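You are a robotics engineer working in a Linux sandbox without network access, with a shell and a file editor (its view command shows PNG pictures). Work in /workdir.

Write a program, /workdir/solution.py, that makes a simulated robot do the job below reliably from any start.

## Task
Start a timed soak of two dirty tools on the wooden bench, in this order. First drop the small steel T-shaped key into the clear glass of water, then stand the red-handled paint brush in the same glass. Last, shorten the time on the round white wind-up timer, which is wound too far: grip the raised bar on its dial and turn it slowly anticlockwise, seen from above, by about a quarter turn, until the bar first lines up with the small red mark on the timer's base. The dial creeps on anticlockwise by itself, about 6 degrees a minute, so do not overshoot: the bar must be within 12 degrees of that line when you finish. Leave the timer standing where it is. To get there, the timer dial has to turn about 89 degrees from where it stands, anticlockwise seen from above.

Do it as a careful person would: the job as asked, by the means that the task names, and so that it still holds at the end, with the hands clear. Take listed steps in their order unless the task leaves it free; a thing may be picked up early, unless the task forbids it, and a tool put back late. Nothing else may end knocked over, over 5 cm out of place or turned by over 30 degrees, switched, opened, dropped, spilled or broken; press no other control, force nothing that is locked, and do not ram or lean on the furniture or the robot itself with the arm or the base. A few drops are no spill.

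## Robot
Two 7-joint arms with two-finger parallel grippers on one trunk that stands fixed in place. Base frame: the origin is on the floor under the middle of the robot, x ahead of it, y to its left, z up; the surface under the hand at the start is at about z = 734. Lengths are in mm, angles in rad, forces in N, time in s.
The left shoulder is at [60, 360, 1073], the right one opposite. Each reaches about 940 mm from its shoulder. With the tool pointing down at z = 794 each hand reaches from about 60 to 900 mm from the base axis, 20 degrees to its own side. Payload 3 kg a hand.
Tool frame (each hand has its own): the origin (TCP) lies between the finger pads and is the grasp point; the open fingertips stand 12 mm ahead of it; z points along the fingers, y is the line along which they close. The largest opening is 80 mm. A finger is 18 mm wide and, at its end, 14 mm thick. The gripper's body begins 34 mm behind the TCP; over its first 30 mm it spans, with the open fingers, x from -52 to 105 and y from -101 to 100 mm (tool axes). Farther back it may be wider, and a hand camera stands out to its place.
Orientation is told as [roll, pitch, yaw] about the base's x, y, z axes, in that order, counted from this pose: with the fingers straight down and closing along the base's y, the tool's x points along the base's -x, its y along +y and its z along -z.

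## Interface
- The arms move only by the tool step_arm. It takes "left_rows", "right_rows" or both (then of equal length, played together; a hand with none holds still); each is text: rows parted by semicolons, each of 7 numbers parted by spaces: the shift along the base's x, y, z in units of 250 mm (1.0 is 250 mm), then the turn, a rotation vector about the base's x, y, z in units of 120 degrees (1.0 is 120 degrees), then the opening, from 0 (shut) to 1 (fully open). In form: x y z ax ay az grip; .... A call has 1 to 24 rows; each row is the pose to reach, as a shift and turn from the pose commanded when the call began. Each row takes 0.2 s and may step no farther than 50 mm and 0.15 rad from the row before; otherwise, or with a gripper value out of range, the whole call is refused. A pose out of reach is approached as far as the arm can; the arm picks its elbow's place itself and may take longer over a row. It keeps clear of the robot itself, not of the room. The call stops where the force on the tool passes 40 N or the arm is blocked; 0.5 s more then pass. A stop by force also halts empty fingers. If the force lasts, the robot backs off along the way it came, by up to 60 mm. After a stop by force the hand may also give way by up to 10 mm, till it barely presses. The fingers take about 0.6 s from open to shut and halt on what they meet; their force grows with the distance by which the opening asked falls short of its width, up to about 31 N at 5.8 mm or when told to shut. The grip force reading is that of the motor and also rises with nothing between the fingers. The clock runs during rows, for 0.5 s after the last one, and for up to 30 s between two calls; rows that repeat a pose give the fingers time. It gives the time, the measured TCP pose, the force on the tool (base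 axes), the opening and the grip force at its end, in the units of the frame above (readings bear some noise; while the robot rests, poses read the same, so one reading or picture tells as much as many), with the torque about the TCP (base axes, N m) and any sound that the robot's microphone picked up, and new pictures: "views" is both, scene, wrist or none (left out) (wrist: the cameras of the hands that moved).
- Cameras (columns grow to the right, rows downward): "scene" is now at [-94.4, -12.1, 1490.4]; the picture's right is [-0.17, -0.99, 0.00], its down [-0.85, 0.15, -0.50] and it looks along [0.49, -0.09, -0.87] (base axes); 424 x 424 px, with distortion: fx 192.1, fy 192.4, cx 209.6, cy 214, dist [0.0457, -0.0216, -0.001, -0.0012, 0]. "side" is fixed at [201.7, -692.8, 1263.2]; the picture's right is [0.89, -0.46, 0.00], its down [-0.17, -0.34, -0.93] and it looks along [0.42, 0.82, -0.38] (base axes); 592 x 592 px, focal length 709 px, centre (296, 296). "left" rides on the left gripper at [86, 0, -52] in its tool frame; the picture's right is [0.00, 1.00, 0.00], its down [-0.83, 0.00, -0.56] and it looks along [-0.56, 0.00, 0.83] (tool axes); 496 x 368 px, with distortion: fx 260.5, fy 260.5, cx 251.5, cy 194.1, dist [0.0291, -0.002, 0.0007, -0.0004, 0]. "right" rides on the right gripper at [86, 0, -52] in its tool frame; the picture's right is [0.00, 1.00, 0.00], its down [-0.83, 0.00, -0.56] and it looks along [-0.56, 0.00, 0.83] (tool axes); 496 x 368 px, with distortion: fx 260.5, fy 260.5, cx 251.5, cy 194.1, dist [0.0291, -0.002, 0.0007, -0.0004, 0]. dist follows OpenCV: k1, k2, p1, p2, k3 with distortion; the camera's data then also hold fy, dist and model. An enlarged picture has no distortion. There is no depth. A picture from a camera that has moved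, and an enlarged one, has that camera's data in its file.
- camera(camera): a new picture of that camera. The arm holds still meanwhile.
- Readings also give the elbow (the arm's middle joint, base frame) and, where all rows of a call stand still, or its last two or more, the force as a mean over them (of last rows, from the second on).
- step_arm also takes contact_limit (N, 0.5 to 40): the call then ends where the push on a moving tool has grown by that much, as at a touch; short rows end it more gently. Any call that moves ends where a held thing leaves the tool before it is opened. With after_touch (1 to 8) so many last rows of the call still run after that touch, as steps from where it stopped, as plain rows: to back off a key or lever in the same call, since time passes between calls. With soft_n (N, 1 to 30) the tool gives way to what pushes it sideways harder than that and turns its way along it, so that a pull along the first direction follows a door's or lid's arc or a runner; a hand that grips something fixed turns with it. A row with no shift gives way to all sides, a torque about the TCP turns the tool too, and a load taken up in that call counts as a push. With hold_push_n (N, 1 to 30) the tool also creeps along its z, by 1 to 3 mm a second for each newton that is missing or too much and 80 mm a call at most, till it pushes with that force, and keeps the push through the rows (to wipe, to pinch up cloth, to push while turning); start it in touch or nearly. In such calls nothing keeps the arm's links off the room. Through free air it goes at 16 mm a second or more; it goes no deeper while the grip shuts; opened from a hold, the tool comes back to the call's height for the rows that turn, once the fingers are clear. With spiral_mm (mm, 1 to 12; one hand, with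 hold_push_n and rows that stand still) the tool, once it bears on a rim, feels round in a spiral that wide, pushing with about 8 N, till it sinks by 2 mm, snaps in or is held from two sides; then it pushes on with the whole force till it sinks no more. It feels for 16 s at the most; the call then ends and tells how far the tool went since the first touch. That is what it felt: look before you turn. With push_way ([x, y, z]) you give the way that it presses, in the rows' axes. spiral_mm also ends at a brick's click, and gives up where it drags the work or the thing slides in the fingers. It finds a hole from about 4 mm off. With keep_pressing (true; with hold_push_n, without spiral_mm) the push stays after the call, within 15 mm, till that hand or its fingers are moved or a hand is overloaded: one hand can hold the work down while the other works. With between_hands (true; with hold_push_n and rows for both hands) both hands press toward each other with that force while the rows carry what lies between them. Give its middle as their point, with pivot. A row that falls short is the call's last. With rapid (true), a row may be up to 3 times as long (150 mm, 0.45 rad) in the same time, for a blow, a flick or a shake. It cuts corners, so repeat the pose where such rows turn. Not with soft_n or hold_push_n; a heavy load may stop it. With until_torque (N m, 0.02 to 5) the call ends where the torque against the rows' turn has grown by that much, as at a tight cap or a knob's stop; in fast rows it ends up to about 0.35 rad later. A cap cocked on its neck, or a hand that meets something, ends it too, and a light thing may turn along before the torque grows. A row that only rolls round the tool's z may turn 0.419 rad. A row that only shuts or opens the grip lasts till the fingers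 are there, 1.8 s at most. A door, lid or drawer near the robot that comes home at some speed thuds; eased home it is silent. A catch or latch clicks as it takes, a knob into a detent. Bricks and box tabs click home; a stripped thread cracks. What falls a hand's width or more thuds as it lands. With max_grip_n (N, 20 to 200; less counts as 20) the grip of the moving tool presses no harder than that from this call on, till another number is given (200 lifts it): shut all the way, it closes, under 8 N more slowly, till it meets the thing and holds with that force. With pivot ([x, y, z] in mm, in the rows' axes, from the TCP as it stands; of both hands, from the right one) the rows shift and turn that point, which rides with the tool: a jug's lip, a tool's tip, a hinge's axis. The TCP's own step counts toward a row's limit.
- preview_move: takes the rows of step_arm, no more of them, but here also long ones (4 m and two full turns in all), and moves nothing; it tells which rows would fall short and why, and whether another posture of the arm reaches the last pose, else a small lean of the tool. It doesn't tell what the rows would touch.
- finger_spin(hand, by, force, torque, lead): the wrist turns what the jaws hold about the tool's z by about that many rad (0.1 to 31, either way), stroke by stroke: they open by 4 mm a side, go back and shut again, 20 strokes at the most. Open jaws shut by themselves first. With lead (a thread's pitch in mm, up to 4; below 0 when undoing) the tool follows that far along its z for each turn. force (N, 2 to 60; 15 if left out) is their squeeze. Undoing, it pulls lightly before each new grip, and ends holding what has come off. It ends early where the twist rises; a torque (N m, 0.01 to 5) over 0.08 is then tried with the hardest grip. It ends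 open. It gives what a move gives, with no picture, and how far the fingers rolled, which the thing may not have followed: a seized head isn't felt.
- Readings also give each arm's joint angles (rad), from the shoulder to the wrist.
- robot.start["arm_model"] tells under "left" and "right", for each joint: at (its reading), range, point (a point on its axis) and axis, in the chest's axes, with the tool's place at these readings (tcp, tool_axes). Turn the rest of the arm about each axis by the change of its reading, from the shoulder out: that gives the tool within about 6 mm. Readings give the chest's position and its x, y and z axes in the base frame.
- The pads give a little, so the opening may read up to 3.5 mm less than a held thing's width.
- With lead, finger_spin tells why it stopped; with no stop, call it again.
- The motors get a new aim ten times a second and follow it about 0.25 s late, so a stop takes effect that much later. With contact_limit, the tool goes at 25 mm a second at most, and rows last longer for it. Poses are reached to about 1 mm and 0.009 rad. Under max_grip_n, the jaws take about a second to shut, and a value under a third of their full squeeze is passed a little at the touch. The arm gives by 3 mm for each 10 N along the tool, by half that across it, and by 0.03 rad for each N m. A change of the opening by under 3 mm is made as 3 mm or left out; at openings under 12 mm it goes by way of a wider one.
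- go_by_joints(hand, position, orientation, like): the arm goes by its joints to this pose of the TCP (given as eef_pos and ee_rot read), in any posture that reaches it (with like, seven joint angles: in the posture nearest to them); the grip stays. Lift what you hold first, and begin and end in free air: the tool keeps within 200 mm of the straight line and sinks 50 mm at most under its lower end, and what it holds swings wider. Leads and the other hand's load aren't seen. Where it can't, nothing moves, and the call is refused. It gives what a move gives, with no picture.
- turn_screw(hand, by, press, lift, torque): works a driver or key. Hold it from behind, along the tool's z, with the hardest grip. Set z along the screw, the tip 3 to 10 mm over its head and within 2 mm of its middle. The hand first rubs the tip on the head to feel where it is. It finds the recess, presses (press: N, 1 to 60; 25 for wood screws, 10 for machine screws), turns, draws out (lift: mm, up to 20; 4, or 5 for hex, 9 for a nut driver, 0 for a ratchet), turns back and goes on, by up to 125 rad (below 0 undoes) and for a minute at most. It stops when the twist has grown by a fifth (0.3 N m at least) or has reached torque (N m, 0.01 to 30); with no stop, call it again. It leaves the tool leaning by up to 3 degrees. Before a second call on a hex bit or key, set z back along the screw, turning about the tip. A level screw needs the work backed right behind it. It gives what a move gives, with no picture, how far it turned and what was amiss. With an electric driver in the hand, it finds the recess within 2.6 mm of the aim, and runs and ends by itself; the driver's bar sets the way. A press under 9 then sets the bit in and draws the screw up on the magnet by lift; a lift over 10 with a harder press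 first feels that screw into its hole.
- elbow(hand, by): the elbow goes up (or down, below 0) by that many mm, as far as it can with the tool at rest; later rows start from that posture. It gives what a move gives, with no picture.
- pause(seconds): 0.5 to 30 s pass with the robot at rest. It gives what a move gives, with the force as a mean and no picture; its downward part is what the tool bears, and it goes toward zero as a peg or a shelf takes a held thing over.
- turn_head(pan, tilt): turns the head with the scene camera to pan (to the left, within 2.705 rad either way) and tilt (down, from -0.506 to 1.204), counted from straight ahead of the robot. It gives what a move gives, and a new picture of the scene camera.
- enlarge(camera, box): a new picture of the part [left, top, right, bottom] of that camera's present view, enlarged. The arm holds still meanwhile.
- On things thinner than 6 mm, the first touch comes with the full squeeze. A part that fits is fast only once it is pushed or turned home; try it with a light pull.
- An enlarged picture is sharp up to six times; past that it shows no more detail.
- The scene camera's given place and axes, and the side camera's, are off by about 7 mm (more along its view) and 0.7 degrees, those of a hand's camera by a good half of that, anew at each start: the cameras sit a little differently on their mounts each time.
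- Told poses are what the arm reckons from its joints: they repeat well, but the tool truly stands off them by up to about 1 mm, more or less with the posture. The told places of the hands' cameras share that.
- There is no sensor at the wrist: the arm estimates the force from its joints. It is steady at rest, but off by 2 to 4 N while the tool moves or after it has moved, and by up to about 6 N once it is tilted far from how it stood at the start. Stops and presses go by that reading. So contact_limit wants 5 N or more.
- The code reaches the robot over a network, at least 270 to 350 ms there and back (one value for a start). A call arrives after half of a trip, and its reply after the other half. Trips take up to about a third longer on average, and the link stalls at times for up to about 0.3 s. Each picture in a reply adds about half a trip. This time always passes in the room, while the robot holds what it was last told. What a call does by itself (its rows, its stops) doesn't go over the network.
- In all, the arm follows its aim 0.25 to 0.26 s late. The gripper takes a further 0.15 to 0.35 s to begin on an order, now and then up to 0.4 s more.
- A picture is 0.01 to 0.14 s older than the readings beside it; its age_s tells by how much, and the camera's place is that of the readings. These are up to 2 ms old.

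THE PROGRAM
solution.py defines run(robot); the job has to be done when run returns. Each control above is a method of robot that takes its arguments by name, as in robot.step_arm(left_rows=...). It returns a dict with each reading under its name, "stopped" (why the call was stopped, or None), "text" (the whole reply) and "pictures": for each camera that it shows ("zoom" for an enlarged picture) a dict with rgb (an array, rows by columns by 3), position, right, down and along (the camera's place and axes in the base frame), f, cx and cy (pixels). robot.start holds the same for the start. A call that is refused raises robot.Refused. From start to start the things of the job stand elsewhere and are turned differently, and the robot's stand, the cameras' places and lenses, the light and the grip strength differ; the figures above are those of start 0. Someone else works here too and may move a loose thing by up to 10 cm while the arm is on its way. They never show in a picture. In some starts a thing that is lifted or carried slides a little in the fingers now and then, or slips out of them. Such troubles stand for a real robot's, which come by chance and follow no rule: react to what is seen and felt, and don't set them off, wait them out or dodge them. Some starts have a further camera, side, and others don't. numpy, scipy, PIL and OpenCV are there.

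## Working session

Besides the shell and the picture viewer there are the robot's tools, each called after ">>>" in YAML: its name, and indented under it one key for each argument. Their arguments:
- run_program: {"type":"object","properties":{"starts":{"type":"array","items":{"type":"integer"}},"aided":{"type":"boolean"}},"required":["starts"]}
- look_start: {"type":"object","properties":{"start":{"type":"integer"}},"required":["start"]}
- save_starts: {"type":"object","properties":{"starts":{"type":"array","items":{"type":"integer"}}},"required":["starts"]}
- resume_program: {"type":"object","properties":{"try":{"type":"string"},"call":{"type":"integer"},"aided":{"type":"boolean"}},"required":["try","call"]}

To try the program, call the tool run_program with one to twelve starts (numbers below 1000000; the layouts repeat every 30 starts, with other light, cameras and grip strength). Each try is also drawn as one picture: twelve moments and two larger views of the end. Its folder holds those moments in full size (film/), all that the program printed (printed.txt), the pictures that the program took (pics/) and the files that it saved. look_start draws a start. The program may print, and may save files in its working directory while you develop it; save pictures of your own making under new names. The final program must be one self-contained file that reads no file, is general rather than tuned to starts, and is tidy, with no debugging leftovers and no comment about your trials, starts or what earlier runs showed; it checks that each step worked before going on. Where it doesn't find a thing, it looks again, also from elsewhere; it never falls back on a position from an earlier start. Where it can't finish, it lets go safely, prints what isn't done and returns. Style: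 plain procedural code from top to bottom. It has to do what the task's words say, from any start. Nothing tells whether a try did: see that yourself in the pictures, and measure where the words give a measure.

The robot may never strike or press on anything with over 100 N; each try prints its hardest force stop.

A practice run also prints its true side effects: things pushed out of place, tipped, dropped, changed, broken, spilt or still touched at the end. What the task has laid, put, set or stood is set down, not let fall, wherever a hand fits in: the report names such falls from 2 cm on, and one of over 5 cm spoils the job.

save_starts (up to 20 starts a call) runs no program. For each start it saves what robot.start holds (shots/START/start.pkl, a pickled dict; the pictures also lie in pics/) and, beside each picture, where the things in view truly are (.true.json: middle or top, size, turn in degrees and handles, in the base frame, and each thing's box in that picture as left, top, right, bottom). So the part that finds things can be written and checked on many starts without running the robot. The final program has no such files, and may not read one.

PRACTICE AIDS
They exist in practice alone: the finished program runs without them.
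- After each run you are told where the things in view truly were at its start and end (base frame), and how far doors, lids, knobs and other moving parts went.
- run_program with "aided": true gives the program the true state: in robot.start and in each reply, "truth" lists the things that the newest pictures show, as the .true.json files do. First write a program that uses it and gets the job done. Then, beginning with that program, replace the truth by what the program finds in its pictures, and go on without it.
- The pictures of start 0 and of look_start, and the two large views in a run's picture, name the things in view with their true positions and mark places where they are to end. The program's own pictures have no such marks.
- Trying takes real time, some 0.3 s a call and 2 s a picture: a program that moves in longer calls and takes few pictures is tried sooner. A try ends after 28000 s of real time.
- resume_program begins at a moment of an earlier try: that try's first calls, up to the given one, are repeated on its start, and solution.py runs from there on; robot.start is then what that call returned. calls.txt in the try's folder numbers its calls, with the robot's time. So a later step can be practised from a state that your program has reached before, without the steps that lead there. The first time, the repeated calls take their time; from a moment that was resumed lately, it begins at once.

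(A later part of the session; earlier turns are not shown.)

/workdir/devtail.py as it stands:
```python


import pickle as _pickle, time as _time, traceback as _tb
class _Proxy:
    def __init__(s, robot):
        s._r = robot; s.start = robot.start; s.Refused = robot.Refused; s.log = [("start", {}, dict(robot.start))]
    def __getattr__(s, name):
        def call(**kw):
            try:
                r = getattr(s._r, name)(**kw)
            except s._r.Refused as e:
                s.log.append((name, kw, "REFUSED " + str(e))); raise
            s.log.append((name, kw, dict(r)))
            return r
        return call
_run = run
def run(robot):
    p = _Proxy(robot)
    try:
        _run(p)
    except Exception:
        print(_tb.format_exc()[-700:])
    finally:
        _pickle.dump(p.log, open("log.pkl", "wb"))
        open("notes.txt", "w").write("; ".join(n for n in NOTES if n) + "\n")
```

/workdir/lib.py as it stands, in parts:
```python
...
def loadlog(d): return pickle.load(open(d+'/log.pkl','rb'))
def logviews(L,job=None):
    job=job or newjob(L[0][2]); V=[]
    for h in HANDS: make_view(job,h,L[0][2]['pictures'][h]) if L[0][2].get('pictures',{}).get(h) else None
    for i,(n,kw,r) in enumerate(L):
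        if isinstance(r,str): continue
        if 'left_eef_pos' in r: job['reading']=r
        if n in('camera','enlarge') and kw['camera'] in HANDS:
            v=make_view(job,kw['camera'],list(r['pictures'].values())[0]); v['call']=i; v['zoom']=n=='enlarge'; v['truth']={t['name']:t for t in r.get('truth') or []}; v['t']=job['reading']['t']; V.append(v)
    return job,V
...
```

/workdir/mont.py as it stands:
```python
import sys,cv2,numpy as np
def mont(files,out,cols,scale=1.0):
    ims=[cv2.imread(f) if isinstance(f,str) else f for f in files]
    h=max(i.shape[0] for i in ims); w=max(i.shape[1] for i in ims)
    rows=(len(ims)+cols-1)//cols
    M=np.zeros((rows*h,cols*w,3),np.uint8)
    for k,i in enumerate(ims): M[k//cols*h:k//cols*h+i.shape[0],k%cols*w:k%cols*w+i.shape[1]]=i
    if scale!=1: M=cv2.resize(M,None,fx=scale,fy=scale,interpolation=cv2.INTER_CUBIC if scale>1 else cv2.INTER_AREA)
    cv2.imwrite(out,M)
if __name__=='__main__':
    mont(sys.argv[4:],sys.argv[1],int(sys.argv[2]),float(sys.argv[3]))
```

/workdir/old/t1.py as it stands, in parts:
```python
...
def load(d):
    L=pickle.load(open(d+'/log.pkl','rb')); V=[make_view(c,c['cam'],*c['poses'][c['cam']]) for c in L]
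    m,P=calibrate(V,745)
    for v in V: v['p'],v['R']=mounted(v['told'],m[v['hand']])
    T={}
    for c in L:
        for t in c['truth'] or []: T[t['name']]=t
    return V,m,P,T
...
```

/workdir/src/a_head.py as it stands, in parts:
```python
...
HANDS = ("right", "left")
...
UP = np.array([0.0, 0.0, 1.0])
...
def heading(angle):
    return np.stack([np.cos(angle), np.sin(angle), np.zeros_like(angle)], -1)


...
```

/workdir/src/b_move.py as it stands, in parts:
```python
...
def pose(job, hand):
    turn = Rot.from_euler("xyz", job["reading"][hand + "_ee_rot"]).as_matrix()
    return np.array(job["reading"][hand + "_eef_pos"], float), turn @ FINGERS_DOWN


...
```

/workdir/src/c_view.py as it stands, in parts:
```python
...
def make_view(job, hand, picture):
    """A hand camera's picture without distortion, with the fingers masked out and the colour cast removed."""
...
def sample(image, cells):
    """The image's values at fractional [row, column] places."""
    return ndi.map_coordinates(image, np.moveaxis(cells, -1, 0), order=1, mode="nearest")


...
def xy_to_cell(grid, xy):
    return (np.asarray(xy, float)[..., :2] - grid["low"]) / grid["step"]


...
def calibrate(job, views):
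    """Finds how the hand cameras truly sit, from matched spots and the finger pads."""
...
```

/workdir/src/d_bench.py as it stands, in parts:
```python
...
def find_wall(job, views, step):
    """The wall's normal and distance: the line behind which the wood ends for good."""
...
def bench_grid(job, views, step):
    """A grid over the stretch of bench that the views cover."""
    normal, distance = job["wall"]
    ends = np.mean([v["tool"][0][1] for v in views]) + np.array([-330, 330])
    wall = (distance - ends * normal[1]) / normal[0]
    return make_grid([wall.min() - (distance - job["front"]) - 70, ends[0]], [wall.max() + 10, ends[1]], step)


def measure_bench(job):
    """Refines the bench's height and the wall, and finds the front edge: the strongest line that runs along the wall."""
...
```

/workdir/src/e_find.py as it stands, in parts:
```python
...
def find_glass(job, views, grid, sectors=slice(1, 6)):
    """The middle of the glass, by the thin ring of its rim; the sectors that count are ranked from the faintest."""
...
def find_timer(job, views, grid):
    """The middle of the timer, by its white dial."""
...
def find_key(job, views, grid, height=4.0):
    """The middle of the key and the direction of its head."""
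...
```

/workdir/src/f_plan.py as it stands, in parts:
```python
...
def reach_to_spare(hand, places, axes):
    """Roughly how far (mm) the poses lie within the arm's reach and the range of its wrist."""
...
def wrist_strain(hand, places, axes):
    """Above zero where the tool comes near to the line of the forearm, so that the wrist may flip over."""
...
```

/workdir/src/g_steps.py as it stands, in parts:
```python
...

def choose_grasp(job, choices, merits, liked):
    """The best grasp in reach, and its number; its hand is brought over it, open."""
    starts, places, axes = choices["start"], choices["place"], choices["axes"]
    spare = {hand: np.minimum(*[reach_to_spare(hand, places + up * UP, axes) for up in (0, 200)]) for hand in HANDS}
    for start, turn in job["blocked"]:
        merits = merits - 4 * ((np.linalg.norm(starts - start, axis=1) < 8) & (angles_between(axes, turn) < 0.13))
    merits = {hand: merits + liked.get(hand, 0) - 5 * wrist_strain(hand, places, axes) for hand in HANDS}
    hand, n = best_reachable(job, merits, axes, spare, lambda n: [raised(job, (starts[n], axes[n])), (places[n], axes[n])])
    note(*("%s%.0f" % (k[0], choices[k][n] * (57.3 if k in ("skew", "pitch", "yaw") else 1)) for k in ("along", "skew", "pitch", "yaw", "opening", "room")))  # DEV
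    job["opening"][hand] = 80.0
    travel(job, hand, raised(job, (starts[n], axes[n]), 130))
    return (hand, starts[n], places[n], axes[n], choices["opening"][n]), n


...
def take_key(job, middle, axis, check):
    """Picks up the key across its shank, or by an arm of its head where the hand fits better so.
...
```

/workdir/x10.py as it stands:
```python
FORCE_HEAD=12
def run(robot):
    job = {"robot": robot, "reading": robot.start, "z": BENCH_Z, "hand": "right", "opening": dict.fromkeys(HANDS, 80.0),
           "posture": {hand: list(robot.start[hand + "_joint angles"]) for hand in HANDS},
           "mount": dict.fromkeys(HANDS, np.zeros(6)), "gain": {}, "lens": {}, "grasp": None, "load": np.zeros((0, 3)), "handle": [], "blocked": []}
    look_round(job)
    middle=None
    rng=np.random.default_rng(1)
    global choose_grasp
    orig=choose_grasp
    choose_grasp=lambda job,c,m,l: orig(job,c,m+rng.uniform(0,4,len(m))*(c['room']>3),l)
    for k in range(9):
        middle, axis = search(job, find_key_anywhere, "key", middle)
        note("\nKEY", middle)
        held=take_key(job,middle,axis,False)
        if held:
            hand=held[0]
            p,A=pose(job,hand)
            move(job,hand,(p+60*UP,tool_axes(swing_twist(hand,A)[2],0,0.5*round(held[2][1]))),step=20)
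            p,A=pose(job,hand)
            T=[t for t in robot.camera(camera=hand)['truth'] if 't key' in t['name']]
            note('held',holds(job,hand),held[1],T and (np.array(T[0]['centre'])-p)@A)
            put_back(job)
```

>>> run_program:
  starts: [1,18,1021]
  aided: true

```text
start 1: the program ran to its end; ended at 0 s after 0 calls; force stops 0; side effects: none; picture: runs/036_start1/film.png
truly, at the start (base frame, mm): small steel t key middle [602.0, -79.0, 738.0], turned -5.0 degrees; glass tumbler middle [595.0, -8.0, 780.0], turned -90.0 degrees; medium red paint brush middle [641.0, 116.0, 741.0], turned 31.0 degrees; timer dial middle [717.0, -113.0, 763.0], turned to 268.9 degrees (shut 0.0, open 330.0); black and red screwdriver middle [661.0, -382.0, 749.0], turned -53.0 degrees; black webbing strap middle [617.0, 261.0, 743.0], its own corners [[614.0, 134.0, 735.0], [606.0, 294.0, 747.0], [587.0, 318.0, 741.0], [584.0, 141.0, 735.0]], 88% lying open; brown capacitor middle [690.0, -215.0, 757.0], turned -64.0 degrees; keyboard power slider middle [676.0, -195.0, 751.0], slid to 0.0 (shut 0.0, open 5.0); junction box lid middle [582.0, -459.0, 758.0], turned -134.0 degrees; brown capacitor middle [699.0, -211.0, 757.0], turned -63.0 degrees; pale grey light switch middle [627.0, 298.0, 740.0], turned -73.0 degrees; black keyboard middle [696.0, -271.0, 745.0], turned -63.0 degrees; white junction box middle [579.0, -455.0, 745.0], turned -134.0 degrees; green aaa battery middle [711.0, -200.0, 747.0], turned -63.0 degrees; grey aaa battery middle [691.0, -161.0, 747.0], turned -63.0 degrees; black aerial middle [570.0, 450.0, 740.0], turned -90.0 degrees
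truly, at the end (base frame, mm): small steel t key middle [602.0, -79.0, 738.0], turned -5.0 degrees; glass tumbler middle [595.0, -8.0, 780.0], turned -90.0 degrees; medium red paint brush middle [641.0, 116.0, 741.0], turned 31.0 degrees; timer dial middle [717.0, -113.0, 763.0], turned to 268.9 degrees (shut 0.0, open 330.0); black and red screwdriver middle [661.0, -382.0, 749.0], turned -53.0 degrees; black webbing strap middle [617.0, 261.0, 743.0], its own corners [[614.0, 134.0, 735.0], [606.0, 294.0, 747.0], [587.0, 318.0, 741.0], [584.0, 141.0, 735.0]], 88% lying open; brown capacitor middle [690.0, -215.0, 757.0], turned -64.0 degrees; keyboard power slider middle [676.0, -195.0, 751.0], slid to 0.0 (shut 0.0, open 5.0); junction box lid middle [582.0, -459.0, 758.0], turned -134.0 degrees; brown capacitor middle [699.0, -211.0, 757.0], turned -63.0 degrees; pale grey light switch middle [627.0, 298.0, 740.0], turned -73.0 degrees; black keyboard middle [696.0, -271.0, 745.0], turned -63.0 degrees; white junction box middle [579.0, -455.0, 745.0], turned -134.0 degrees; green aaa battery middle [711.0, -200.0, 747.0], turned -63.0 degrees; grey aaa battery middle [691.0, -161.0, 747.0], turned -63.0 degrees; black aerial middle [570.0, 450.0, 740.0], turned -90.0 degrees
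truly, parts that move: timer dial turns from 0 (shut) to 330 (open) degrees: 268.9 at the start, 268.9 to 268.9 on the way, 268.9 at the end; keyboard power slider slides from 0 (shut) to 5 (open) mm: 0 at the start, 0 to 0 on the way, 0 at the end
Traceback (most recent call last):
  File "solution.py", line 1367, in run
    _run(p)
    ~~~~^^^
  File "solution.py", line 1330, in run
    look_round(job)
    ^^^^^^^^^^
NameError: name 'look_round' is not defined

start 18: the program ran to its end; ended at 0 s after 0 calls; force stops 0; side effects: none; picture: runs/036_start18/film.png
truly, at the start (base frame, mm): small steel t key middle [822.0, -1.0, 738.0], turned -19.0 degrees; glass tumbler middle [645.0, -8.0, 780.0], turned -90.0 degrees; medium red paint brush middle [691.0, 116.0, 741.0], turned 31.0 degrees; timer dial middle [767.0, -113.0, 763.0], turned to 268.8 degrees (shut 0.0, open 330.0); black webbing strap middle [667.0, 261.0, 743.0], its own corners [[664.0, 134.0, 735.0], [656.0, 294.0, 747.0], [637.0, 318.0, 741.0], [634.0, 141.0, 735.0]], 88% lying open; brown capacitor middle [740.0, -215.0, 757.0], turned -64.0 degrees; black and red screwdriver middle [711.0, -382.0, 749.0], turned -53.0 degrees; keyboard power slider middle [726.0, -195.0, 751.0], slid to 0.0 (shut 0.0, open 5.0); pale grey light switch middle [677.0, 298.0, 740.0], turned -73.0 degrees; brown capacitor middle [749.0, -211.0, 757.0], turned -63.0 degrees; black keyboard middle [746.0, -271.0, 745.0], turned -63.0 degrees; green aaa battery middle [761.0, -200.0, 747.0], turned -63.0 degrees; grey aaa battery middle [741.0, -161.0, 747.0], turned -63.0 degrees; junction box lid middle [632.0, -459.0, 758.0], turned -134.0 degrees; big led bulb middle [770.0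, 115.0, 766.0], turned -76.0 degrees; black power adapter middle [701.0, 61.0, 749.0], turned 176.0 degrees
truly, at the end (base frame, mm): small steel t key middle [822.0, -1.0, 738.0], turned -19.0 degrees; glass tumbler middle [645.0, -8.0, 780.0], turned -90.0 degrees; medium red paint brush middle [691.0, 116.0, 741.0], turned 31.0 degrees; timer dial middle [767.0, -113.0, 763.0], turned to 268.8 degrees (shut 0.0, open 330.0); black webbing strap middle [667.0, 261.0, 743.0], its own corners [[664.0, 134.0, 735.0], [656.0, 294.0, 747.0], [637.0, 318.0, 741.0], [634.0, 141.0, 735.0]], 88% lying open; brown capacitor middle [740.0, -215.0, 757.0], turned -64.0 degrees; black and red screwdriver middle [711.0, -382.0, 749.0], turned -53.0 degrees; keyboard power slider middle [726.0, -195.0, 751.0], slid to 0.0 (shut 0.0, open 5.0); pale grey light switch middle [677.0, 298.0, 740.0], turned -73.0 degrees; brown capacitor middle [749.0, -211.0, 757.0], turned -63.0 degrees; black keyboard middle [746.0, -271.0, 745.0], turned -63.0 degrees; green aaa battery middle [761.0, -200.0, 747.0], turned -63.0 degrees; grey aaa battery middle [741.0, -161.0, 747.0], turned -63.0 degrees; junction box lid middle [632.0, -459.0, 758.0], turned -134.0 degrees; big led bulb middle [770.0, 115.0, 766.0], turned -76.0 degrees; black power adapter middle [701.0, 61.0, 749.0], turned 176.0 degrees
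truly, parts that move: timer dial turns from 0 (shut) to 330 (open) degrees: 268.8 at the start, 268.8 to 268.8 on the way, 268.8 at the end; keyboard power slider slides from 0 (shut) to 5 (open) mm: 0 at the start, 0 to 0 on the way, 0 at the end
Traceback (most recent call last):
  File "solution.py", line 1367, in run
    _run(p)
    ~~~~^^^
  File "solution.py", line 1330, in run
    look_round(job)
    ^^^^^^^^^^
NameError: name 'look_round' is not defined

start 1021: the program ran to its end; ended at 0 s after 0 calls; force stops 0; side effects: none; picture: runs/036_start1021/film.png
truly, at the start (base frame, mm): small steel t key middle [602.0, -79.0, 738.0], turned -5.0 degrees; glass tumbler middle [595.0, -8.0, 780.0], turned -90.0 degrees; medium red paint brush middle [641.0, 116.0, 741.0], turned 31.0 degrees; timer dial middle [717.0, -113.0, 763.0], turned to 268.8 degrees (shut 0.0, open 330.0); brown capacitor middle [690.0, -215.0, 757.0], turned -64.0 degrees; keyboard power slider middle [676.0, -195.0, 751.0], slid to 0.0 (shut 0.0, open 5.0); brown capacitor middle [699.0, -211.0, 757.0], turned -63.0 degrees; black webbing strap middle [617.0, 261.0, 743.0], its own corners [[614.0, 134.0, 735.0], [606.0, 294.0, 747.0], [587.0, 318.0, 741.0], [584.0, 141.0, 735.0]], 88% lying open; grey aaa battery middle [691.0, -161.0, 747.0], turned -63.0 degrees; green aaa battery middle [711.0, -200.0, 747.0], turned -63.0 degrees; black and red screwdriver middle [661.0, -382.0, 749.0], turned -53.0 degrees; black keyboard middle [696.0, -271.0, 745.0], turned -63.0 degrees; round wind-up timer middle [717.0, -113.0, 747.0], turned -63.0 degrees; pale grey light switch middle [627.0, 298.0, 740.0], turned -73.0 degrees; black power adapter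 middle [651.0, 61.0, 749.0], turned 176.0 degrees; big led bulb middle [720.0, 115.0, 766.0], turned -76.0 degrees
truly, at the end (base frame, mm): small steel t key middle [602.0, -79.0, 738.0], turned -5.0 degrees; glass tumbler middle [595.0, -8.0, 780.0], turned -90.0 degrees; medium red paint brush middle [641.0, 116.0, 741.0], turned 31.0 degrees; timer dial middle [717.0, -113.0, 763.0], turned to 268.8 degrees (shut 0.0, open 330.0); brown capacitor middle [690.0, -215.0, 757.0], turned -64.0 degrees; keyboard power slider middle [676.0, -195.0, 751.0], slid to 0.0 (shut 0.0, open 5.0); brown capacitor middle [699.0, -211.0, 757.0], turned -63.0 degrees; black webbing strap middle [617.0, 261.0, 743.0], its own corners [[614.0, 134.0, 735.0], [606.0, 294.0, 747.0], [587.0, 318.0, 741.0], [584.0, 141.0, 735.0]], 88% lying open; grey aaa battery middle [691.0, -161.0, 747.0], turned -63.0 degrees; green aaa battery middle [711.0, -200.0, 747.0], turned -63.0 degrees; black and red screwdriver middle [661.0, -382.0, 749.0], turned -53.0 degrees; black keyboard middle [696.0, -271.0, 745.0], turned -63.0 degrees; round wind-up timer middle [717.0, -113.0, 747.0], turned -63.0 degrees; pale grey light switch middle [627.0, 298.0, 740.0], turned -73.0 degrees; black power adapter middle [651.0, 61.0, 749.0], turned 176.0 degrees; big led bulb middle [720.0, 115.0, 766.0], turned -76.0 degrees
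truly, parts that move: timer dial turns from 0 (shut) to 330 (open) degrees: 268.8 at the start, 268.8 to 268.8 on the way, 268.8 at the end; keyboard power slider slides from 0 (shut) to 5 (open) mm: 0 at the start, 0 to 0 on the way, 0 at the end
Traceback (most recent call last):
  File "solution.py", line 1367, in run
    _run(p)
    ~~~~^^^
  File "solution.py", line 1330, in run
    look_round(job)
    ^^^^^^^^^^
NameError: name 'look_round' is not defined
```

```bash
cd /workdir && for s in 1 18 1021; do echo "== $s"; cat runs/036_start$s/notes.txt | sed 's/G \[[^;]*;//'; done
```

```text
== 1

== 18

== 1021
```

```bash
cd /workdir && cat src/*.py x10.py devtail.py > solution.py && python3 -c "import solution; print(solution.look_round, solution.FORCE_HEAD)"
```

```text
<function look_round at 0x7fea9229d440> 12
```

>>> run_program:
  starts: [1,34]
  aided: true

```text
start 1: the program ran to its end; ended at 452 s after 215 calls; force stops 0; side effects: t key on the floor; t key was dropped, not set down; picture: runs/037_start1/film.png
truly, at the start (base frame, mm): small steel t key middle [602.0, -79.0, 738.0], turned -5.0 degrees; glass tumbler middle [595.0, -8.0, 780.0], turned -90.0 degrees; medium red paint brush middle [641.0, 116.0, 741.0], turned 31.0 degrees; timer dial middle [717.0, -113.0, 763.0], turned to 268.9 degrees (shut 0.0, open 330.0); black and red screwdriver middle [661.0, -382.0, 749.0], turned -53.0 degrees; black webbing strap middle [617.0, 261.0, 743.0], its own corners [[614.0, 134.0, 735.0], [606.0, 294.0, 747.0], [587.0, 318.0, 741.0], [584.0, 141.0, 735.0]], 88% lying open; brown capacitor middle [690.0, -215.0, 757.0], turned -64.0 degrees; keyboard power slider middle [676.0, -195.0, 751.0], slid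 to 0.0 (shut 0.0, open 5.0); junction box lid middle [582.0, -459.0, 758.0], turned -134.0 degrees; brown capacitor middle [699.0, -211.0, 757.0], turned -63.0 degrees; pale grey light switch middle [627.0, 298.0, 740.0], turned -73.0 degrees; black keyboard middle [696.0, -271.0, 745.0], turned -63.0 degrees; white junction box middle [579.0, -455.0, 745.0], turned -134.0 degrees; green aaa battery middle [711.0, -200.0, 747.0], turned -63.0 degrees; grey aaa battery middle [691.0, -161.0, 747.0], turned -63.0 degrees; black aerial middle [570.0, 450.0, 740.0], turned -90.0 degrees
truly, at the end (base frame, mm): small steel t key middle [289.0, -106.0, 2.0], turned -137.0 degrees; glass tumbler middle [595.0, -8.0, 780.0], turned -90.0 degrees; medium red paint brush middle [641.0, 116.0, 741.0], turned 31.0 degrees; timer dial middle [717.0, -113.0, 763.0], turned to 223.6 degrees (shut 0.0, open 330.0); keyboard battery spring middle [680.0, -139.0, 746.0], slid to 2.6 (shut 0.0, open 6.0); black power adapter middle [651.0, 61.0, 749.0], turned 176.0 degrees; grey aaa battery middle [691.0, -161.0, 747.0], turned -63.0 degrees; round wind-up timer middle [717.0, -113.0, 747.0], turned -63.0 degrees; keyboard power slider middle [676.0, -195.0, 751.0], slid to 0.0 (shut 0.0, open 5.0); brown capacitor middle [690.0, -215.0, 757.0], turned -64.0 degrees; brown capacitor middle [699.0, -211.0, 757.0], turned -63.0 degrees; green aaa battery middle [711.0, -200.0, 747.0], turned -63.0 degrees; big led bulb middle [720.0, 115.0, 766.0], turned -76.0 degrees; black keyboard middle [696.0, -271.0, 745.0], turned -63.0 degrees; junction box lid middle [582.0, -459.0, 758.0], turned -134.0 degrees; grey battery cover middle [790.0, 83.0, 741.0], turned -133.0 degrees
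truly, parts that move: timer dial turns from 0 (shut) to 330 (open) degrees: 268.9 at the start, 223.6 to 268.9 on the way, 223.6 at the end; keyboard power slider slides from 0 (shut) to 5 (open) mm: 0 at the start, 0 to 0 on the way, 0 at the end; clear case lid turns from 0 (shut) to 150 (open) degrees: -0 at the start, -0 to -0 on the way, -0 at the end; keyboard battery spring slides from 0 (shut) to 6 (open) mm: 2.6 at the start, 2.6 to 2.6 on the way, 2.6 at the end; carriage guide rod slides from 0 (shut) to 26 (open) mm: 0 at the start, 0 to 0 on the way, 0 at the end

start 34: the program ran to its end; ended at 517 s after 234 calls; force stops 0; side effects: none; picture: runs/037_start34/film.png
truly, at the start (base frame, mm): small steel t key middle [586.0, -30.0, 738.0], turned 5.0 degrees; glass tumbler middle [595.0, 42.0, 780.0], turned -90.0 degrees; medium red paint brush middle [641.0, 166.0, 741.0], turned 31.0 degrees; timer dial middle [717.0, -63.0, 763.0], turned to 268.8 degrees (shut 0.0, open 330.0); black and red screwdriver middle [661.0, -332.0, 749.0], turned -53.0 degrees; brown capacitor middle [690.0, -165.0, 757.0], turned -64.0 degrees; keyboard power slider middle [676.0, -145.0, 751.0], slid to 0.0 (shut 0.0, open 5.0); brown capacitor middle [699.0, -161.0, 757.0], turned -63.0 degrees; junction box lid middle [582.0, -409.0, 758.0], turned -134.0 degrees; black keyboard middle [696.0, -221.0, 745.0], turned -63.0 degrees; green aaa battery middle [711.0, -150.0, 747.0], turned -63.0 degrees; grey aaa battery middle [691.0, -111.0, 747.0], turned -63.0 degrees; white junction box middle [579.0, -405.0, 745.0], turned -134.0 degrees; black webbing strap middle [617.0, 311.0, 743.0], its own corners [[614.0, 184.0, 735.0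], [606.0, 344.0, 747.0], [587.0, 368.0, 741.0], [584.0, 191.0, 735.0]], 88% lying open; round wind-up timer middle [717.0, -63.0, 747.0], turned -63.0 degrees; carriage guide rod middle [791.0, -245.0, 752.0], slid to 0.0 (shut 0.0, open 26.0)
truly, at the end (base frame, mm): small steel t key middle [582.0, -36.0, 738.0], turned 22.0 degrees; glass tumbler middle [595.0, 42.0, 780.0], turned -90.0 degrees; medium red paint brush middle [641.0, 166.0, 741.0], turned 31.0 degrees; timer dial middle [717.0, -63.0, 763.0], turned to 217.1 degrees (shut 0.0, open 330.0); keyboard battery spring middle [680.0, -89.0, 746.0], slid to 2.6 (shut 0.0, open 6.0); round wind-up timer middle [717.0, -63.0, 747.0], turned -63.0 degrees; grey aaa battery middle [691.0, -111.0, 747.0], turned -63.0 degrees; keyboard power slider middle [676.0, -145.0, 751.0], slid to 0.0 (shut 0.0, open 5.0); brown capacitor middle [690.0, -165.0, 757.0], turned -64.0 degrees; brown capacitor middle [699.0, -161.0, 757.0], turned -63.0 degrees; black power adapter middle [651.0, 111.0, 749.0], turned 176.0 degrees; green aaa battery middle [711.0, -150.0, 747.0], turned -63.0 degrees; black keyboard middle [696.0, -221.0, 745.0], turned -63.0 degrees; big led bulb middle [720.0, 165.0, 766.0], turned -76.0 degrees; black aerial middle [570.0, 500.0, 740.0], turned -90.0 degrees; black lens carriage middle [798.0, -175.0, 748.0], turned -90.0 degrees
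truly, parts that move: timer dial turns from 0 (shut) to 330 (open) degrees: 268.8 at the start, 217.1 to 268.8 on the way, 217.1 at the end; keyboard power slider slides from 0 (shut) to 5 (open) mm: 0 at the start, 0 to 0 on the way, 0 at the end; carriage guide rod slides from 0 (shut) to 26 (open) mm: 0 at the start, 0 to 0 on the way, 0 at the end; clear case lid turns from 0 (shut) to 150 (open) degrees: -0 at the start, -0 to -0 on the way, -0 at the end; keyboard battery spring slides from 0 (shut) to 6 (open) mm: 2.6 at the start, 2.6 to 2.6 on the way, 2.6 at the end
```

```bash
cd /workdir && for s in 1 34; do echo "== $s"; cat runs/037_start$s/notes.txt | sed 's/G \[[^;]*;//'; done
```

```text
== 1

KEY [602,-78,739]; r m16 s163; a-11 s20 p9 y105 o21 r4; touch -0.4; w 6.0 F25 up0.0; held True [-9,27,11] [-13,27,13]; PUT BACK; touch -6.1;  
KEY [598,-84,739]; r m18 s155; a-11 s10 p18 y115 o18 r5; touch -0.4; w 6.0 F26 up0.0; held True [-7,27,14] [-8,27,14]; PUT BACK; touch -4.9;  
KEY [597,-88,739]; r m18 s146; a-11 s10 p18 y125 o18 r5; touch -0.2; w 6.0 F26 up-0.2; held True [-7,27,14] [-7,27,14]; PUT BACK; touch -5.2;  
KEY [597,-92,739]; r m18 s136; a-11 s10 p18 y134 o18 r4; touch -0.0; w 0.0 F21 up-0.1; EMPTY;  
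KEY [622,-74,739]; r m15 s120; a-11 s0 p18 y121 o15 r4; touch -0.1; w 6.0 F26 up0.0; held True [-7,27,14] [-7,28,14]; PUT BACK; touch -6.3 none;  
KEY [623,-73,739]; r m17 s119; a-11 s0 p18 y121 o15 r4; touch -0.2; w 6.0 F26 up0.0; held True [-7,27,14] [-3,27,22]; PUT BACK; touch -1.8;  
KEY [623,-72,739]; r m16 s119; a-11 s0 p18 y121 o15 r4; touch -0.2; w 6.0 F26 up-0.4; held True [-7,27,14] [-6,27,13]; PUT BACK; touch -5.9;  
KEY [623,-73,739]; r m18 s119; a-11 s0 p18 y122 o15 r4; touch -0.3; w 6.0 F26 up-0.1; EMPTY;  
KEY [545,-69,739]; l m8 s112; a4 s-10 p-27 y242 o21 r6; touch -0.4; w 4.8 F26 up-0.1; EMPTY
== 34

KEY [586,-29,739]; r m17 s148; a-11 s20 p18 y115 o21 r4; touch -0.7; w 5.8 F37 up0.1; held True [-7,27,14] [-9,27,14]; PUT BACK; touch -6.8;  
KEY [583,-36,739]; r m12 s149; a-11 s0 p18 y114 o15 r2; touch -0.7; w 5.8 F37 up-0.1; held True [-7,27,14] [-5,27,14]; PUT BACK; touch -5.7;  
KEY [583,-37,739]; r m13 s150; a-11 s0 p18 y114 o15 r2; touch -0.9; w 5.8 F37 up0.1; held True [-7,27,14] [-6,27,13]; PUT BACK; touch -6.8 none;  
KEY [583,-37,739]; r m17 s150; a-11 s0 p18 y114 o15 r3; touch -0.6; w 5.8 F37 up0.3; held True [-7,27,14] [-5,27,14]; PUT BACK; touch -4.2;  
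KEY [583,-37,739]; r m14 s150; a-11 s0 p18 y113 o15 r3; touch -1.0; w 5.8 F37 up-0.1; held True [-7,27,14] [-7,27,14]; PUT BACK; touch -7.0;  
KEY [583,-36,739]; r m13 s150; a-11 s0 p18 y113 o15 r2; touch -0.9; w 5.8 F37 up-0.2; held True [-7,27,14] [-7,27,14]; PUT BACK; touch -6.8;  
KEY [582,-36,739]; r m13 s151; a-11 s0 p18 y113 o15 r2; touch -0.9; w 5.8 F38 up0.0; held True [-7,27,14] [-5,27,15]; PUT BACK; touch -4.3;  
KEY [582,-36,739]; r m13 s152; a-11 s0 p18 y112 o15 r2; touch -0.9; w 5.8 F37 up0.4; held True [-7,27,14] [-7,27,15]; PUT BACK; touch -6.5;  
KEY [582,-35,739]; r m13 s152; a-11 s0 p18 y112 o15 r2; touch -1.0; w 5.8 F37 up0.1; held True [-7,27,14] [-6,27,14]; PUT BACK; touch -4.9
```

```bash
cd /workdir && python3 - <<'E'
from lib import *
L=loadlog('runs/037_start1')
for i,(n,kw,r) in enumerate(L):
    if n=='step_arm' and 'max_grip_n' in kw:
        h='left' if 'left_rows' in kw else 'right'
        if i<80 or 120<i<175: continue
        for j in range(i-1,min(i+4,len(L))):
            r=L[j][2]
            if L[j][0]!='step_arm': continue
            p,A=pose({'reading':r},h); T=[t for t in r['truth'] if 't key' in t['name']]
            print(j,r['t'],p,'w',r[h+'_gripper_width'],r[h+'_contact_force'],(r['stopped'] or '')[:40],T and (T[0]['centre'],T[0]['yaw'],T[0]['tilt']), r.get('sound',''))
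        print()
E
```

```text
80 174.1 [625.8 -87.8 749.4] w 17.5 [1.5, 0.1, 0.9]  ([597.0, -89.0, 738.0], 25.0, 0) 
81 175.4 [625.8 -87.9 749.2] w 6.0 [1.5, 0.0, 0.8]  ([597.0, -94.0, 738.0], 35.0, 0) 
82 177.2 [625.4 -87.7 780. ] w 6.0 [-0.1, 0.7, 0.5]  ([597.0, -93.0, 769.0], 35.0, 0) 
83 178.8 [625.3 -87.6 874.6] w 6.0 [-0.4, 1.2, 1.3]  ([596.0, -93.0, 863.0], 35.0, 0) 
84 180.8 [625.3 -87.4 933.7] w 6.0 [-0.4, 0.1, 0.3]  ([607.0, -90.0, 908.0], 35.0, 33) 

104 226.6 [625.7 -85.9 749.6] w 17.8 [0.9, 0.0, 1.8]  ([622.0, -75.0, 738.0], 32.0, 0) 
105 227.8 [625.7 -86.  749.5] w 0.0 [1.0, 0.1, 1.7]  ([622.0, -75.0, 738.0], 32.0, 0) 
106 229.2 [625.7 -86.  749.5] w 18.0 [0.9, 0.2, 1.9]  ([623.0, -74.0, 738.0], 31.0, 0) 
107 231.0 [625.4 -85.9 779.6] w 18.0 [1.1, 0.7, 1.3]  ([623.0, -74.0, 738.0], 31.0, 0) 
108 232.6 [625.4 -86.  873.8] w 18.0 [0.9, 0.9, 0.3]  ([623.0, -74.0, 738.0], 31.0, 0) 

194 414.0 [651.  -69.1 749.5] w 14.9 [0.1, -0.3, 2.1]  ([623.0, -74.0, 738.0], 32.0, 0) 
195 415.4 [651.  -69.1 749.4] w 6.0 [0.1, -0.2, 2.1]  ([622.0, -74.0, 738.0], 32.0, 0) 
196 417.2 [651.  -68.8 779.6] w 6.0 [-0.4, 1.0, 0.9]  ([622.0, -74.0, 768.0], 32.0, 0) 
197 418.8 [651.1 -69.4 873.7] w 0.0 [-0.6, 1.6, 0.0] stopped in row 4 (right hand): the held  ([551.0, -69.0, 745.0], 71.0, 5) 
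198 421.1 [578.3  -8.7 965.7] w 79.9 [0.7, -0.2, 0.3]  ([546.0, -68.0, 738.0], 72.0, 0) 

212 446.8 [546.7 -64.3 749.6] w 21.1 [1.5, -0.6, 1.8]  ([546.0, -68.0, 738.0], 72.0, 0) 
213 448.4 [546.7 -64.2 749.5] w 4.8 [1.1, -0.6, 1.9]  ([546.0, -68.0, 738.0], 61.0, 0) 
214 450.4 [547.  -64.2 779.3] w 0.0 [0.6, -1.2, 1.3] stopped in row 5 (left hand): the held t ([510.0, -73.0, 617.0], 110.0, 111) 
215 452.0 [546.5 -63.9 874.9] w 0.0 [-0.3, -0.8, -0.3]  ([289.0, -106.0, 2.0], -137.0, 176) 
```

```bash
cd /workdir && cat > w1.py <<'E'
from lib import *
import multiprocessing as mp, os
def prep(d):
    L=loadlog(d); job,V=logviews(L)
    job['hand']='right'; job['handle']=[]; job['blocked']=[]
    views=[make_view(job,h,L[0][2]['pictures'][h]) for h in HANDS]
    job['reading']=L[0][2]
    views=[make_view(job,h,L[0][2]['pictures'][h]) for h in HANDS]
    find_wall(job,views,4.0)
    job['views']=V[:12]; job['heights']=None
    calibrate(job,job['views']); measure_bench(job)
    grid=bench_grid(job,job['views'],1.0)
    job['glass']=find_glass(job,job['views'],grid); job['timer']=find_timer(job,job['views'],grid)
    key=find_key(job,job['views'],grid)
    return job,key
class Stop(Exception): pass
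def plan(job,middle,axis):
    out={}
    def cg(job,c,m,l):
        spare={h:np.minimum(*[reach_to_spare(h,c['place']+up*UP,c['axes']) for up in (0,200)]) for h in HANDS}
        r=np.max([m-5*wrist_strain(h,c['place'],c['axes'])+0.02*np.minimum(spare[h],80)+3*np.minimum(spare[h],0) for h in HANDS],0)
        head=c['along']==-11
        for k,s in (('s',~head),('h',head)):
            n=np.argmax(np.where(s,r,-999)); out[k]=(r[n],c['room'][n],np.degrees(c['skew'][n]),np.degrees(c['pitch'][n]))
        raise Stop
    globals()['choose_grasp']=cg
    try: take_key(job,middle,axis,False)
    except Stop: pass
    return out
def one(d):
    job,key=prep(d); rng=np.random.default_rng(len(d)+int(d.split('start')[1]))
    res=[plan(job,*key)]
    grid,H=job['heights']; H0=H.copy()
    if '1030' in d:
        for xy,a in (((726,-85),91),((719,-86),82),((722,-75),95)):
            job['heights']=(grid,H0.copy()); print(xy,a,{k:np.round(v) for k,v in plan(job,np.array([*xy,739.]),heading(np.radians(a))).items()})
    while len(res)<13:
        m=key[0]+heading(rng.uniform(0,7))*rng.uniform(30,100); ax=heading(rng.uniform(0,7))
        pts=m+np.arange(-31,32,2)[:,None]*ax; pts=np.vstack([pts,m+28*ax+np.arange(-13,14,2)[:,None]*np.cross(UP,ax)])
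        dep=pts[:,:2]@job['wall'][0]
        if sample(ndi.grey_dilation(H0,3),xy_to_cell(grid,pts)).max()>4 or np.linalg.norm(pts[:,:2]-job['glass'],axis=1).min()<40 or dep.min()<job['front']+5 or dep.max()>job['wall'][1]-8: continue
        job['heights']=(grid,H0.copy()); res.append(plan(job,m,ax))
    return d,res
if __name__=='__main__':
    ds={}
    for f in sorted(glob.glob('runs/0[12][0-9]_*/log.pkl'))+['runs/035_start1030/log.pkl']:
        d=os.path.dirname(f); L=None
        ds[int(d.split('start')[1])%30]=d
    def safe(d):
        try: return one(d)
        except Exception as e: return d,None
    R=[]
    with mp.Pool(4) as P:
        for r in [P.apply_async(one,(d,)) for k,d in sorted(ds.items())]:
            try: R.append(r.get())
            except Exception as e: print('err',repr(e)[:80])
    pickle.dump(R,open('w1.pkl','wb'))
    for d,res in R: print(int(d.split('start')[1])%30,np.round(res[0]['s']),np.round(res[0]['h']))
E
nproc; time python3 w1.py
```

```text
2
err AttributeError("'NoneType' object has no attribute 'step_arm'")
err AttributeError("'NoneType' object has no attribute 'step_arm'")
err AttributeError("'NoneType' object has no attribute 'step_arm'")
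err AttributeError("'NoneType' object has no attribute 'step_arm'")
err AttributeError("'NoneType' object has no attribute 'step_arm'")
err AttributeError("'NoneType' object has no attribute 'step_arm'")
err AttributeError("'NoneType' object has no attribute 'step_arm'")
err AttributeError("'NoneType' object has no attribute 'step_arm'")
err AttributeError("'NoneType' object has no attribute 'step_arm'")
err AttributeError("'NoneType' object has no attribute 'step_arm'")
err AttributeError("'NoneType' object has no attribute 'step_arm'")
err AttributeError("'NoneType' object has no attribute 'step_arm'")
err AttributeError("'NoneType' object has no attribute 'step_arm'")
err AttributeError("'NoneType' object has no attribute 'step_arm'")
err AttributeError("'NoneType' object has no attribute 'step_arm'")
err AttributeError("'NoneType' object has no attribute 'step_arm'")
err AttributeError("'NoneType' object has no attribute 'step_arm'")
err AttributeError("'NoneType' object has no attribute 'step_arm'")
err AttributeError("'NoneType' object has no attribute 'step_arm'")
err AttributeError("'NoneType' object has no attribute 'step_arm'")
err AttributeError("'NoneType' object has no attribute 'step_arm'")
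err AttributeError("'NoneType' object has no attribute 'step_arm'")
err AttributeError("'NoneType' object has no attribute 'step_arm'")
err AttributeError("'NoneType' object has no attribute 'step_arm'")
err AttributeError("'NoneType' object has no attribute 'step_arm'")
err AttributeError("'NoneType' object has no attribute 'step_arm'")
err AttributeError("'NoneType' object has no attribute 'step_arm'")
real	2m19.563s
user	4m15.991s
sys	0m11.481s
```

```bash
cd /workdir && sed -i "s/globals()\['choose_grasp'\]=cg/take_key.__globals__['choose_grasp']=cg/; s/mp.Pool(4)/mp.Pool(2)/" w1.py && time OMP_NUM_THREADS=1 timeout 570 python3 w1.py
```

```text
(726, -85) 91 {'s': array([-1.,  1., 30.,  0.]), 'h': array([-5., -4.,  0.,  0.])}
(719, -86) 82 {'s': array([-3., -0., 30., 18.]), 'h': array([ -5.,  -2., -20.,   9.])}
(722, -75) 95 {'s': array([ 3.,  4., 20., 18.]), 'h': array([3., 4., 0., 9.])}
0 [  4.   7. -30. -27.] [-4. -2. 20. -9.]
1 [ -1.   1. -20. -27.] [ 3.  4.  0. 18.]
2 [ 9.  8.  0. -9.] [5. 6. 0. 0.]
3 [  9.   8. -10.   9.] [  5.   5. -10.   0.]
4 [  1.   6.  30. -27.] [ 5.  5. 10. 18.]
5 [  9.   9. -10.   9.] [6. 6. 0. 0.]
6 [  6.   7. -20.   9.] [  2.   4. -20.  -9.]
7 [10. 10.  0.  0.] [6. 6. 0. 0.]
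8 [  7.   8. -20.   0.] [ -2.  -0. -20. -18.]
9 [ 9.  9.  0. -9.] [ -3.  -1. -10.   9.]
10 [  8.   9. -10. -18.] [ -5.  -2.  20. -18.]
11 [ 9. 10.  0. -9.] [ -2.  -0. -20. -18.]
12 [  4.   8.  30. -27.] [ 5.  5. 10.  9.]
13 [  3.   5. -20. -27.] [6. 6. 0. 0.]
14 [  1.   4. -30. -27.] [ 4.  5. 20.  0.]
15 [ 9.  8.  0. -9.] [ 2.  6. 20. 18.]
16 [9. 9. 0. 9.] [  2.   4. -20.  -9.]
17 [9. 8. 0. 9.] [5. 6. 0. 0.]
18 [  2.   5. -20. -18.] [-87. -33. -20. -18.]
19 [  9.   9. -10.   0.] [6. 6. 0. 0.]
20 [  7.   9. -10. -18.] [ -2.   1. -20.   9.]
21 [  9.   9. -10.   0.] [  4.   6. -20.   9.]
22 [ 7.  7. 10. 18.] [ 4.  6. 20.  9.]
23 [  8.  10.  10. -27.] [6. 6. 0. 0.]
25 [ -5.  -0.  30. -27.] [-5. -4. 10.  9.]
26 [  4.   6.  20. -27.] [  5.   5. -10.   9.]
27 [ 5.  4. 10.  0.] [  0.   1. -10.  -9.]
real	4m7.662s
user	7m20.484s
sys	0m23.088s
```

```bash
cd /workdir && python3 - <<'E'
import pickle,numpy as np
R=pickle.load(open('w1.pkl','rb'))
S=np.array([r['s'] for d,res in R for r in res[1:]]); H=np.array([r['h'] for d,res in R for r in res[1:]])
print(len(S))
for pen in (0,1.5,3):
    B=np.where((H[:,0]-pen>S[:,0])[:,None],H,S)
    print(pen,'head chosen',(H[:,0]-pen>S[:,0]).mean().round(2),[(t,(S[:,1]<t).mean().round(3),(B[:,1]<t).mean().round(3)) for t in (-5,-2,0,1,2)], 'unreach',(S[:,0]<-15).mean().round(3),(B[:,0]<-15).mean().round(3))
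E
python3 - <<'E'
import os; os.chdir('/workdir')
from lib import *
# how often and where was the key moved by someone else
n=0
for f in sorted(glob.glob('runs/0[12][0-9]_*/log.pkl'))+sorted(glob.glob('runs/03[35]_*/log.pkl')):
    L=pickle.load(open(f,'rb')); last={}; out=[]
    if len(L)<60: continue
    n+=1
    for i,(nm,kw,r) in enumerate(L):
        if isinstance(r,str) or 'left_eef_pos' not in r: continue
        tcp=[np.array(r[h+'_eef_pos']) for h in HANDS]; w=min(r[h+'_gripper_width'] for h in HANDS)
        for t in r.get('truth') or []:
            for k in ('t key','glass tumbler','paint brush','wind-up'):
                if k in t['name']:
                    c=np.array(t['centre'])
                    if k in last and np.linalg.norm(c-last[k][0])>12 and abs(c[2]-last[k][0][2])<1.5 and abs(t['yaw']-last[k][1])<60 and c[2]<785 and last[k][2]>10 and w>10: out.append((k,i,(c-last[k][0])[:2].round().tolist(),t['yaw']-last[k][1]))
                    last[k]=(c,t['yaw'],w)
    if out: print(f[5:-8],out)
print(n)
E
```

```text
324
0 head chosen 0.3 [(-5, np.float64(0.068), np.float64(0.019)), (-2, np.float64(0.142), np.float64(0.068)), (0, np.float64(0.167), np.float64(0.09)), (1, np.float64(0.222), np.float64(0.127)), (2, np.float64(0.25), np.float64(0.154))] unreach 0.019 0.003
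1.5 head chosen 0.24 [(-5, np.float64(0.068), np.float64(0.019)), (-2, np.float64(0.142), np.float64(0.068)), (0, np.float64(0.167), np.float64(0.086)), (1, np.float64(0.222), np.float64(0.127)), (2, np.float64(0.25), np.float64(0.151))] unreach 0.019 0.003
3 head chosen 0.19 [(-5, np.float64(0.068), np.float64(0.019)), (-2, np.float64(0.142), np.float64(0.068)), (0, np.float64(0.167), np.float64(0.086)), (1, np.float64(0.222), np.float64(0.13)), (2, np.float64(0.25), np.float64(0.157))] unreach 0.019 0.003
013_start110 [('t key', 34, [63.0, 18.0], 2.0)]
015_start110 [('paint brush', 55, [-9.0, 11.0], 11.0)]
017_start150 [('paint brush', 9, [-10.0, 16.0], 14.0)]
018_start129 [('t key', 34, [65.0, -13.0], -1.0), ('paint brush', 74, [-16.0, 20.0], 20.0)]
022_start187 [('paint brush', 92, [-24.0, 29.0], 30.0)]
023_start203 [('paint brush', 54, [-19.0, 23.0], 25.0)]
023_start206 [('paint brush', 54, [-20.0, 27.0], 26.0)]
024_start181 [('paint brush', 58, [-24.0, 31.0], 30.0)]
024_start184 [('paint brush', 55, [-23.0, 27.0], 28.0)]
024_start207 [('paint brush', 53, [-7.0, 11.0], 9.0)]
026_start213 [('paint brush', 53, [-12.0, 20.0], 20.0)]
026_start215 [('t key', 32, [60.0, -60.0], 0.0)]
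026_start218 [('t key', 32, [-40.0, -40.0], 3.0)]
026_start226 [('paint brush', 53, [-21.0, 31.0], 29.0)]
027_start216 [('paint brush', 75, [-17.0, 16.0], 20.0)]
027_start231 [('paint brush', 58, [-18.0, 18.0], 22.0)]
033_start1030 [('t key', 36, [43.0, -39.0], 4.0), ('paint brush', 77, [-7.0, 13.0], 13.0)]
035_start1 [('paint brush', 105, [-26.0, 48.0], 38.0)]
035_start1030 [('paint brush', 88, [-8.0, 11.0], 12.0)]
035_start34 [('paint brush', 53, [-18.0, 27.0], 26.0), ('paint brush', 70, [-17.0, 5.0], 21.0)]
44
```

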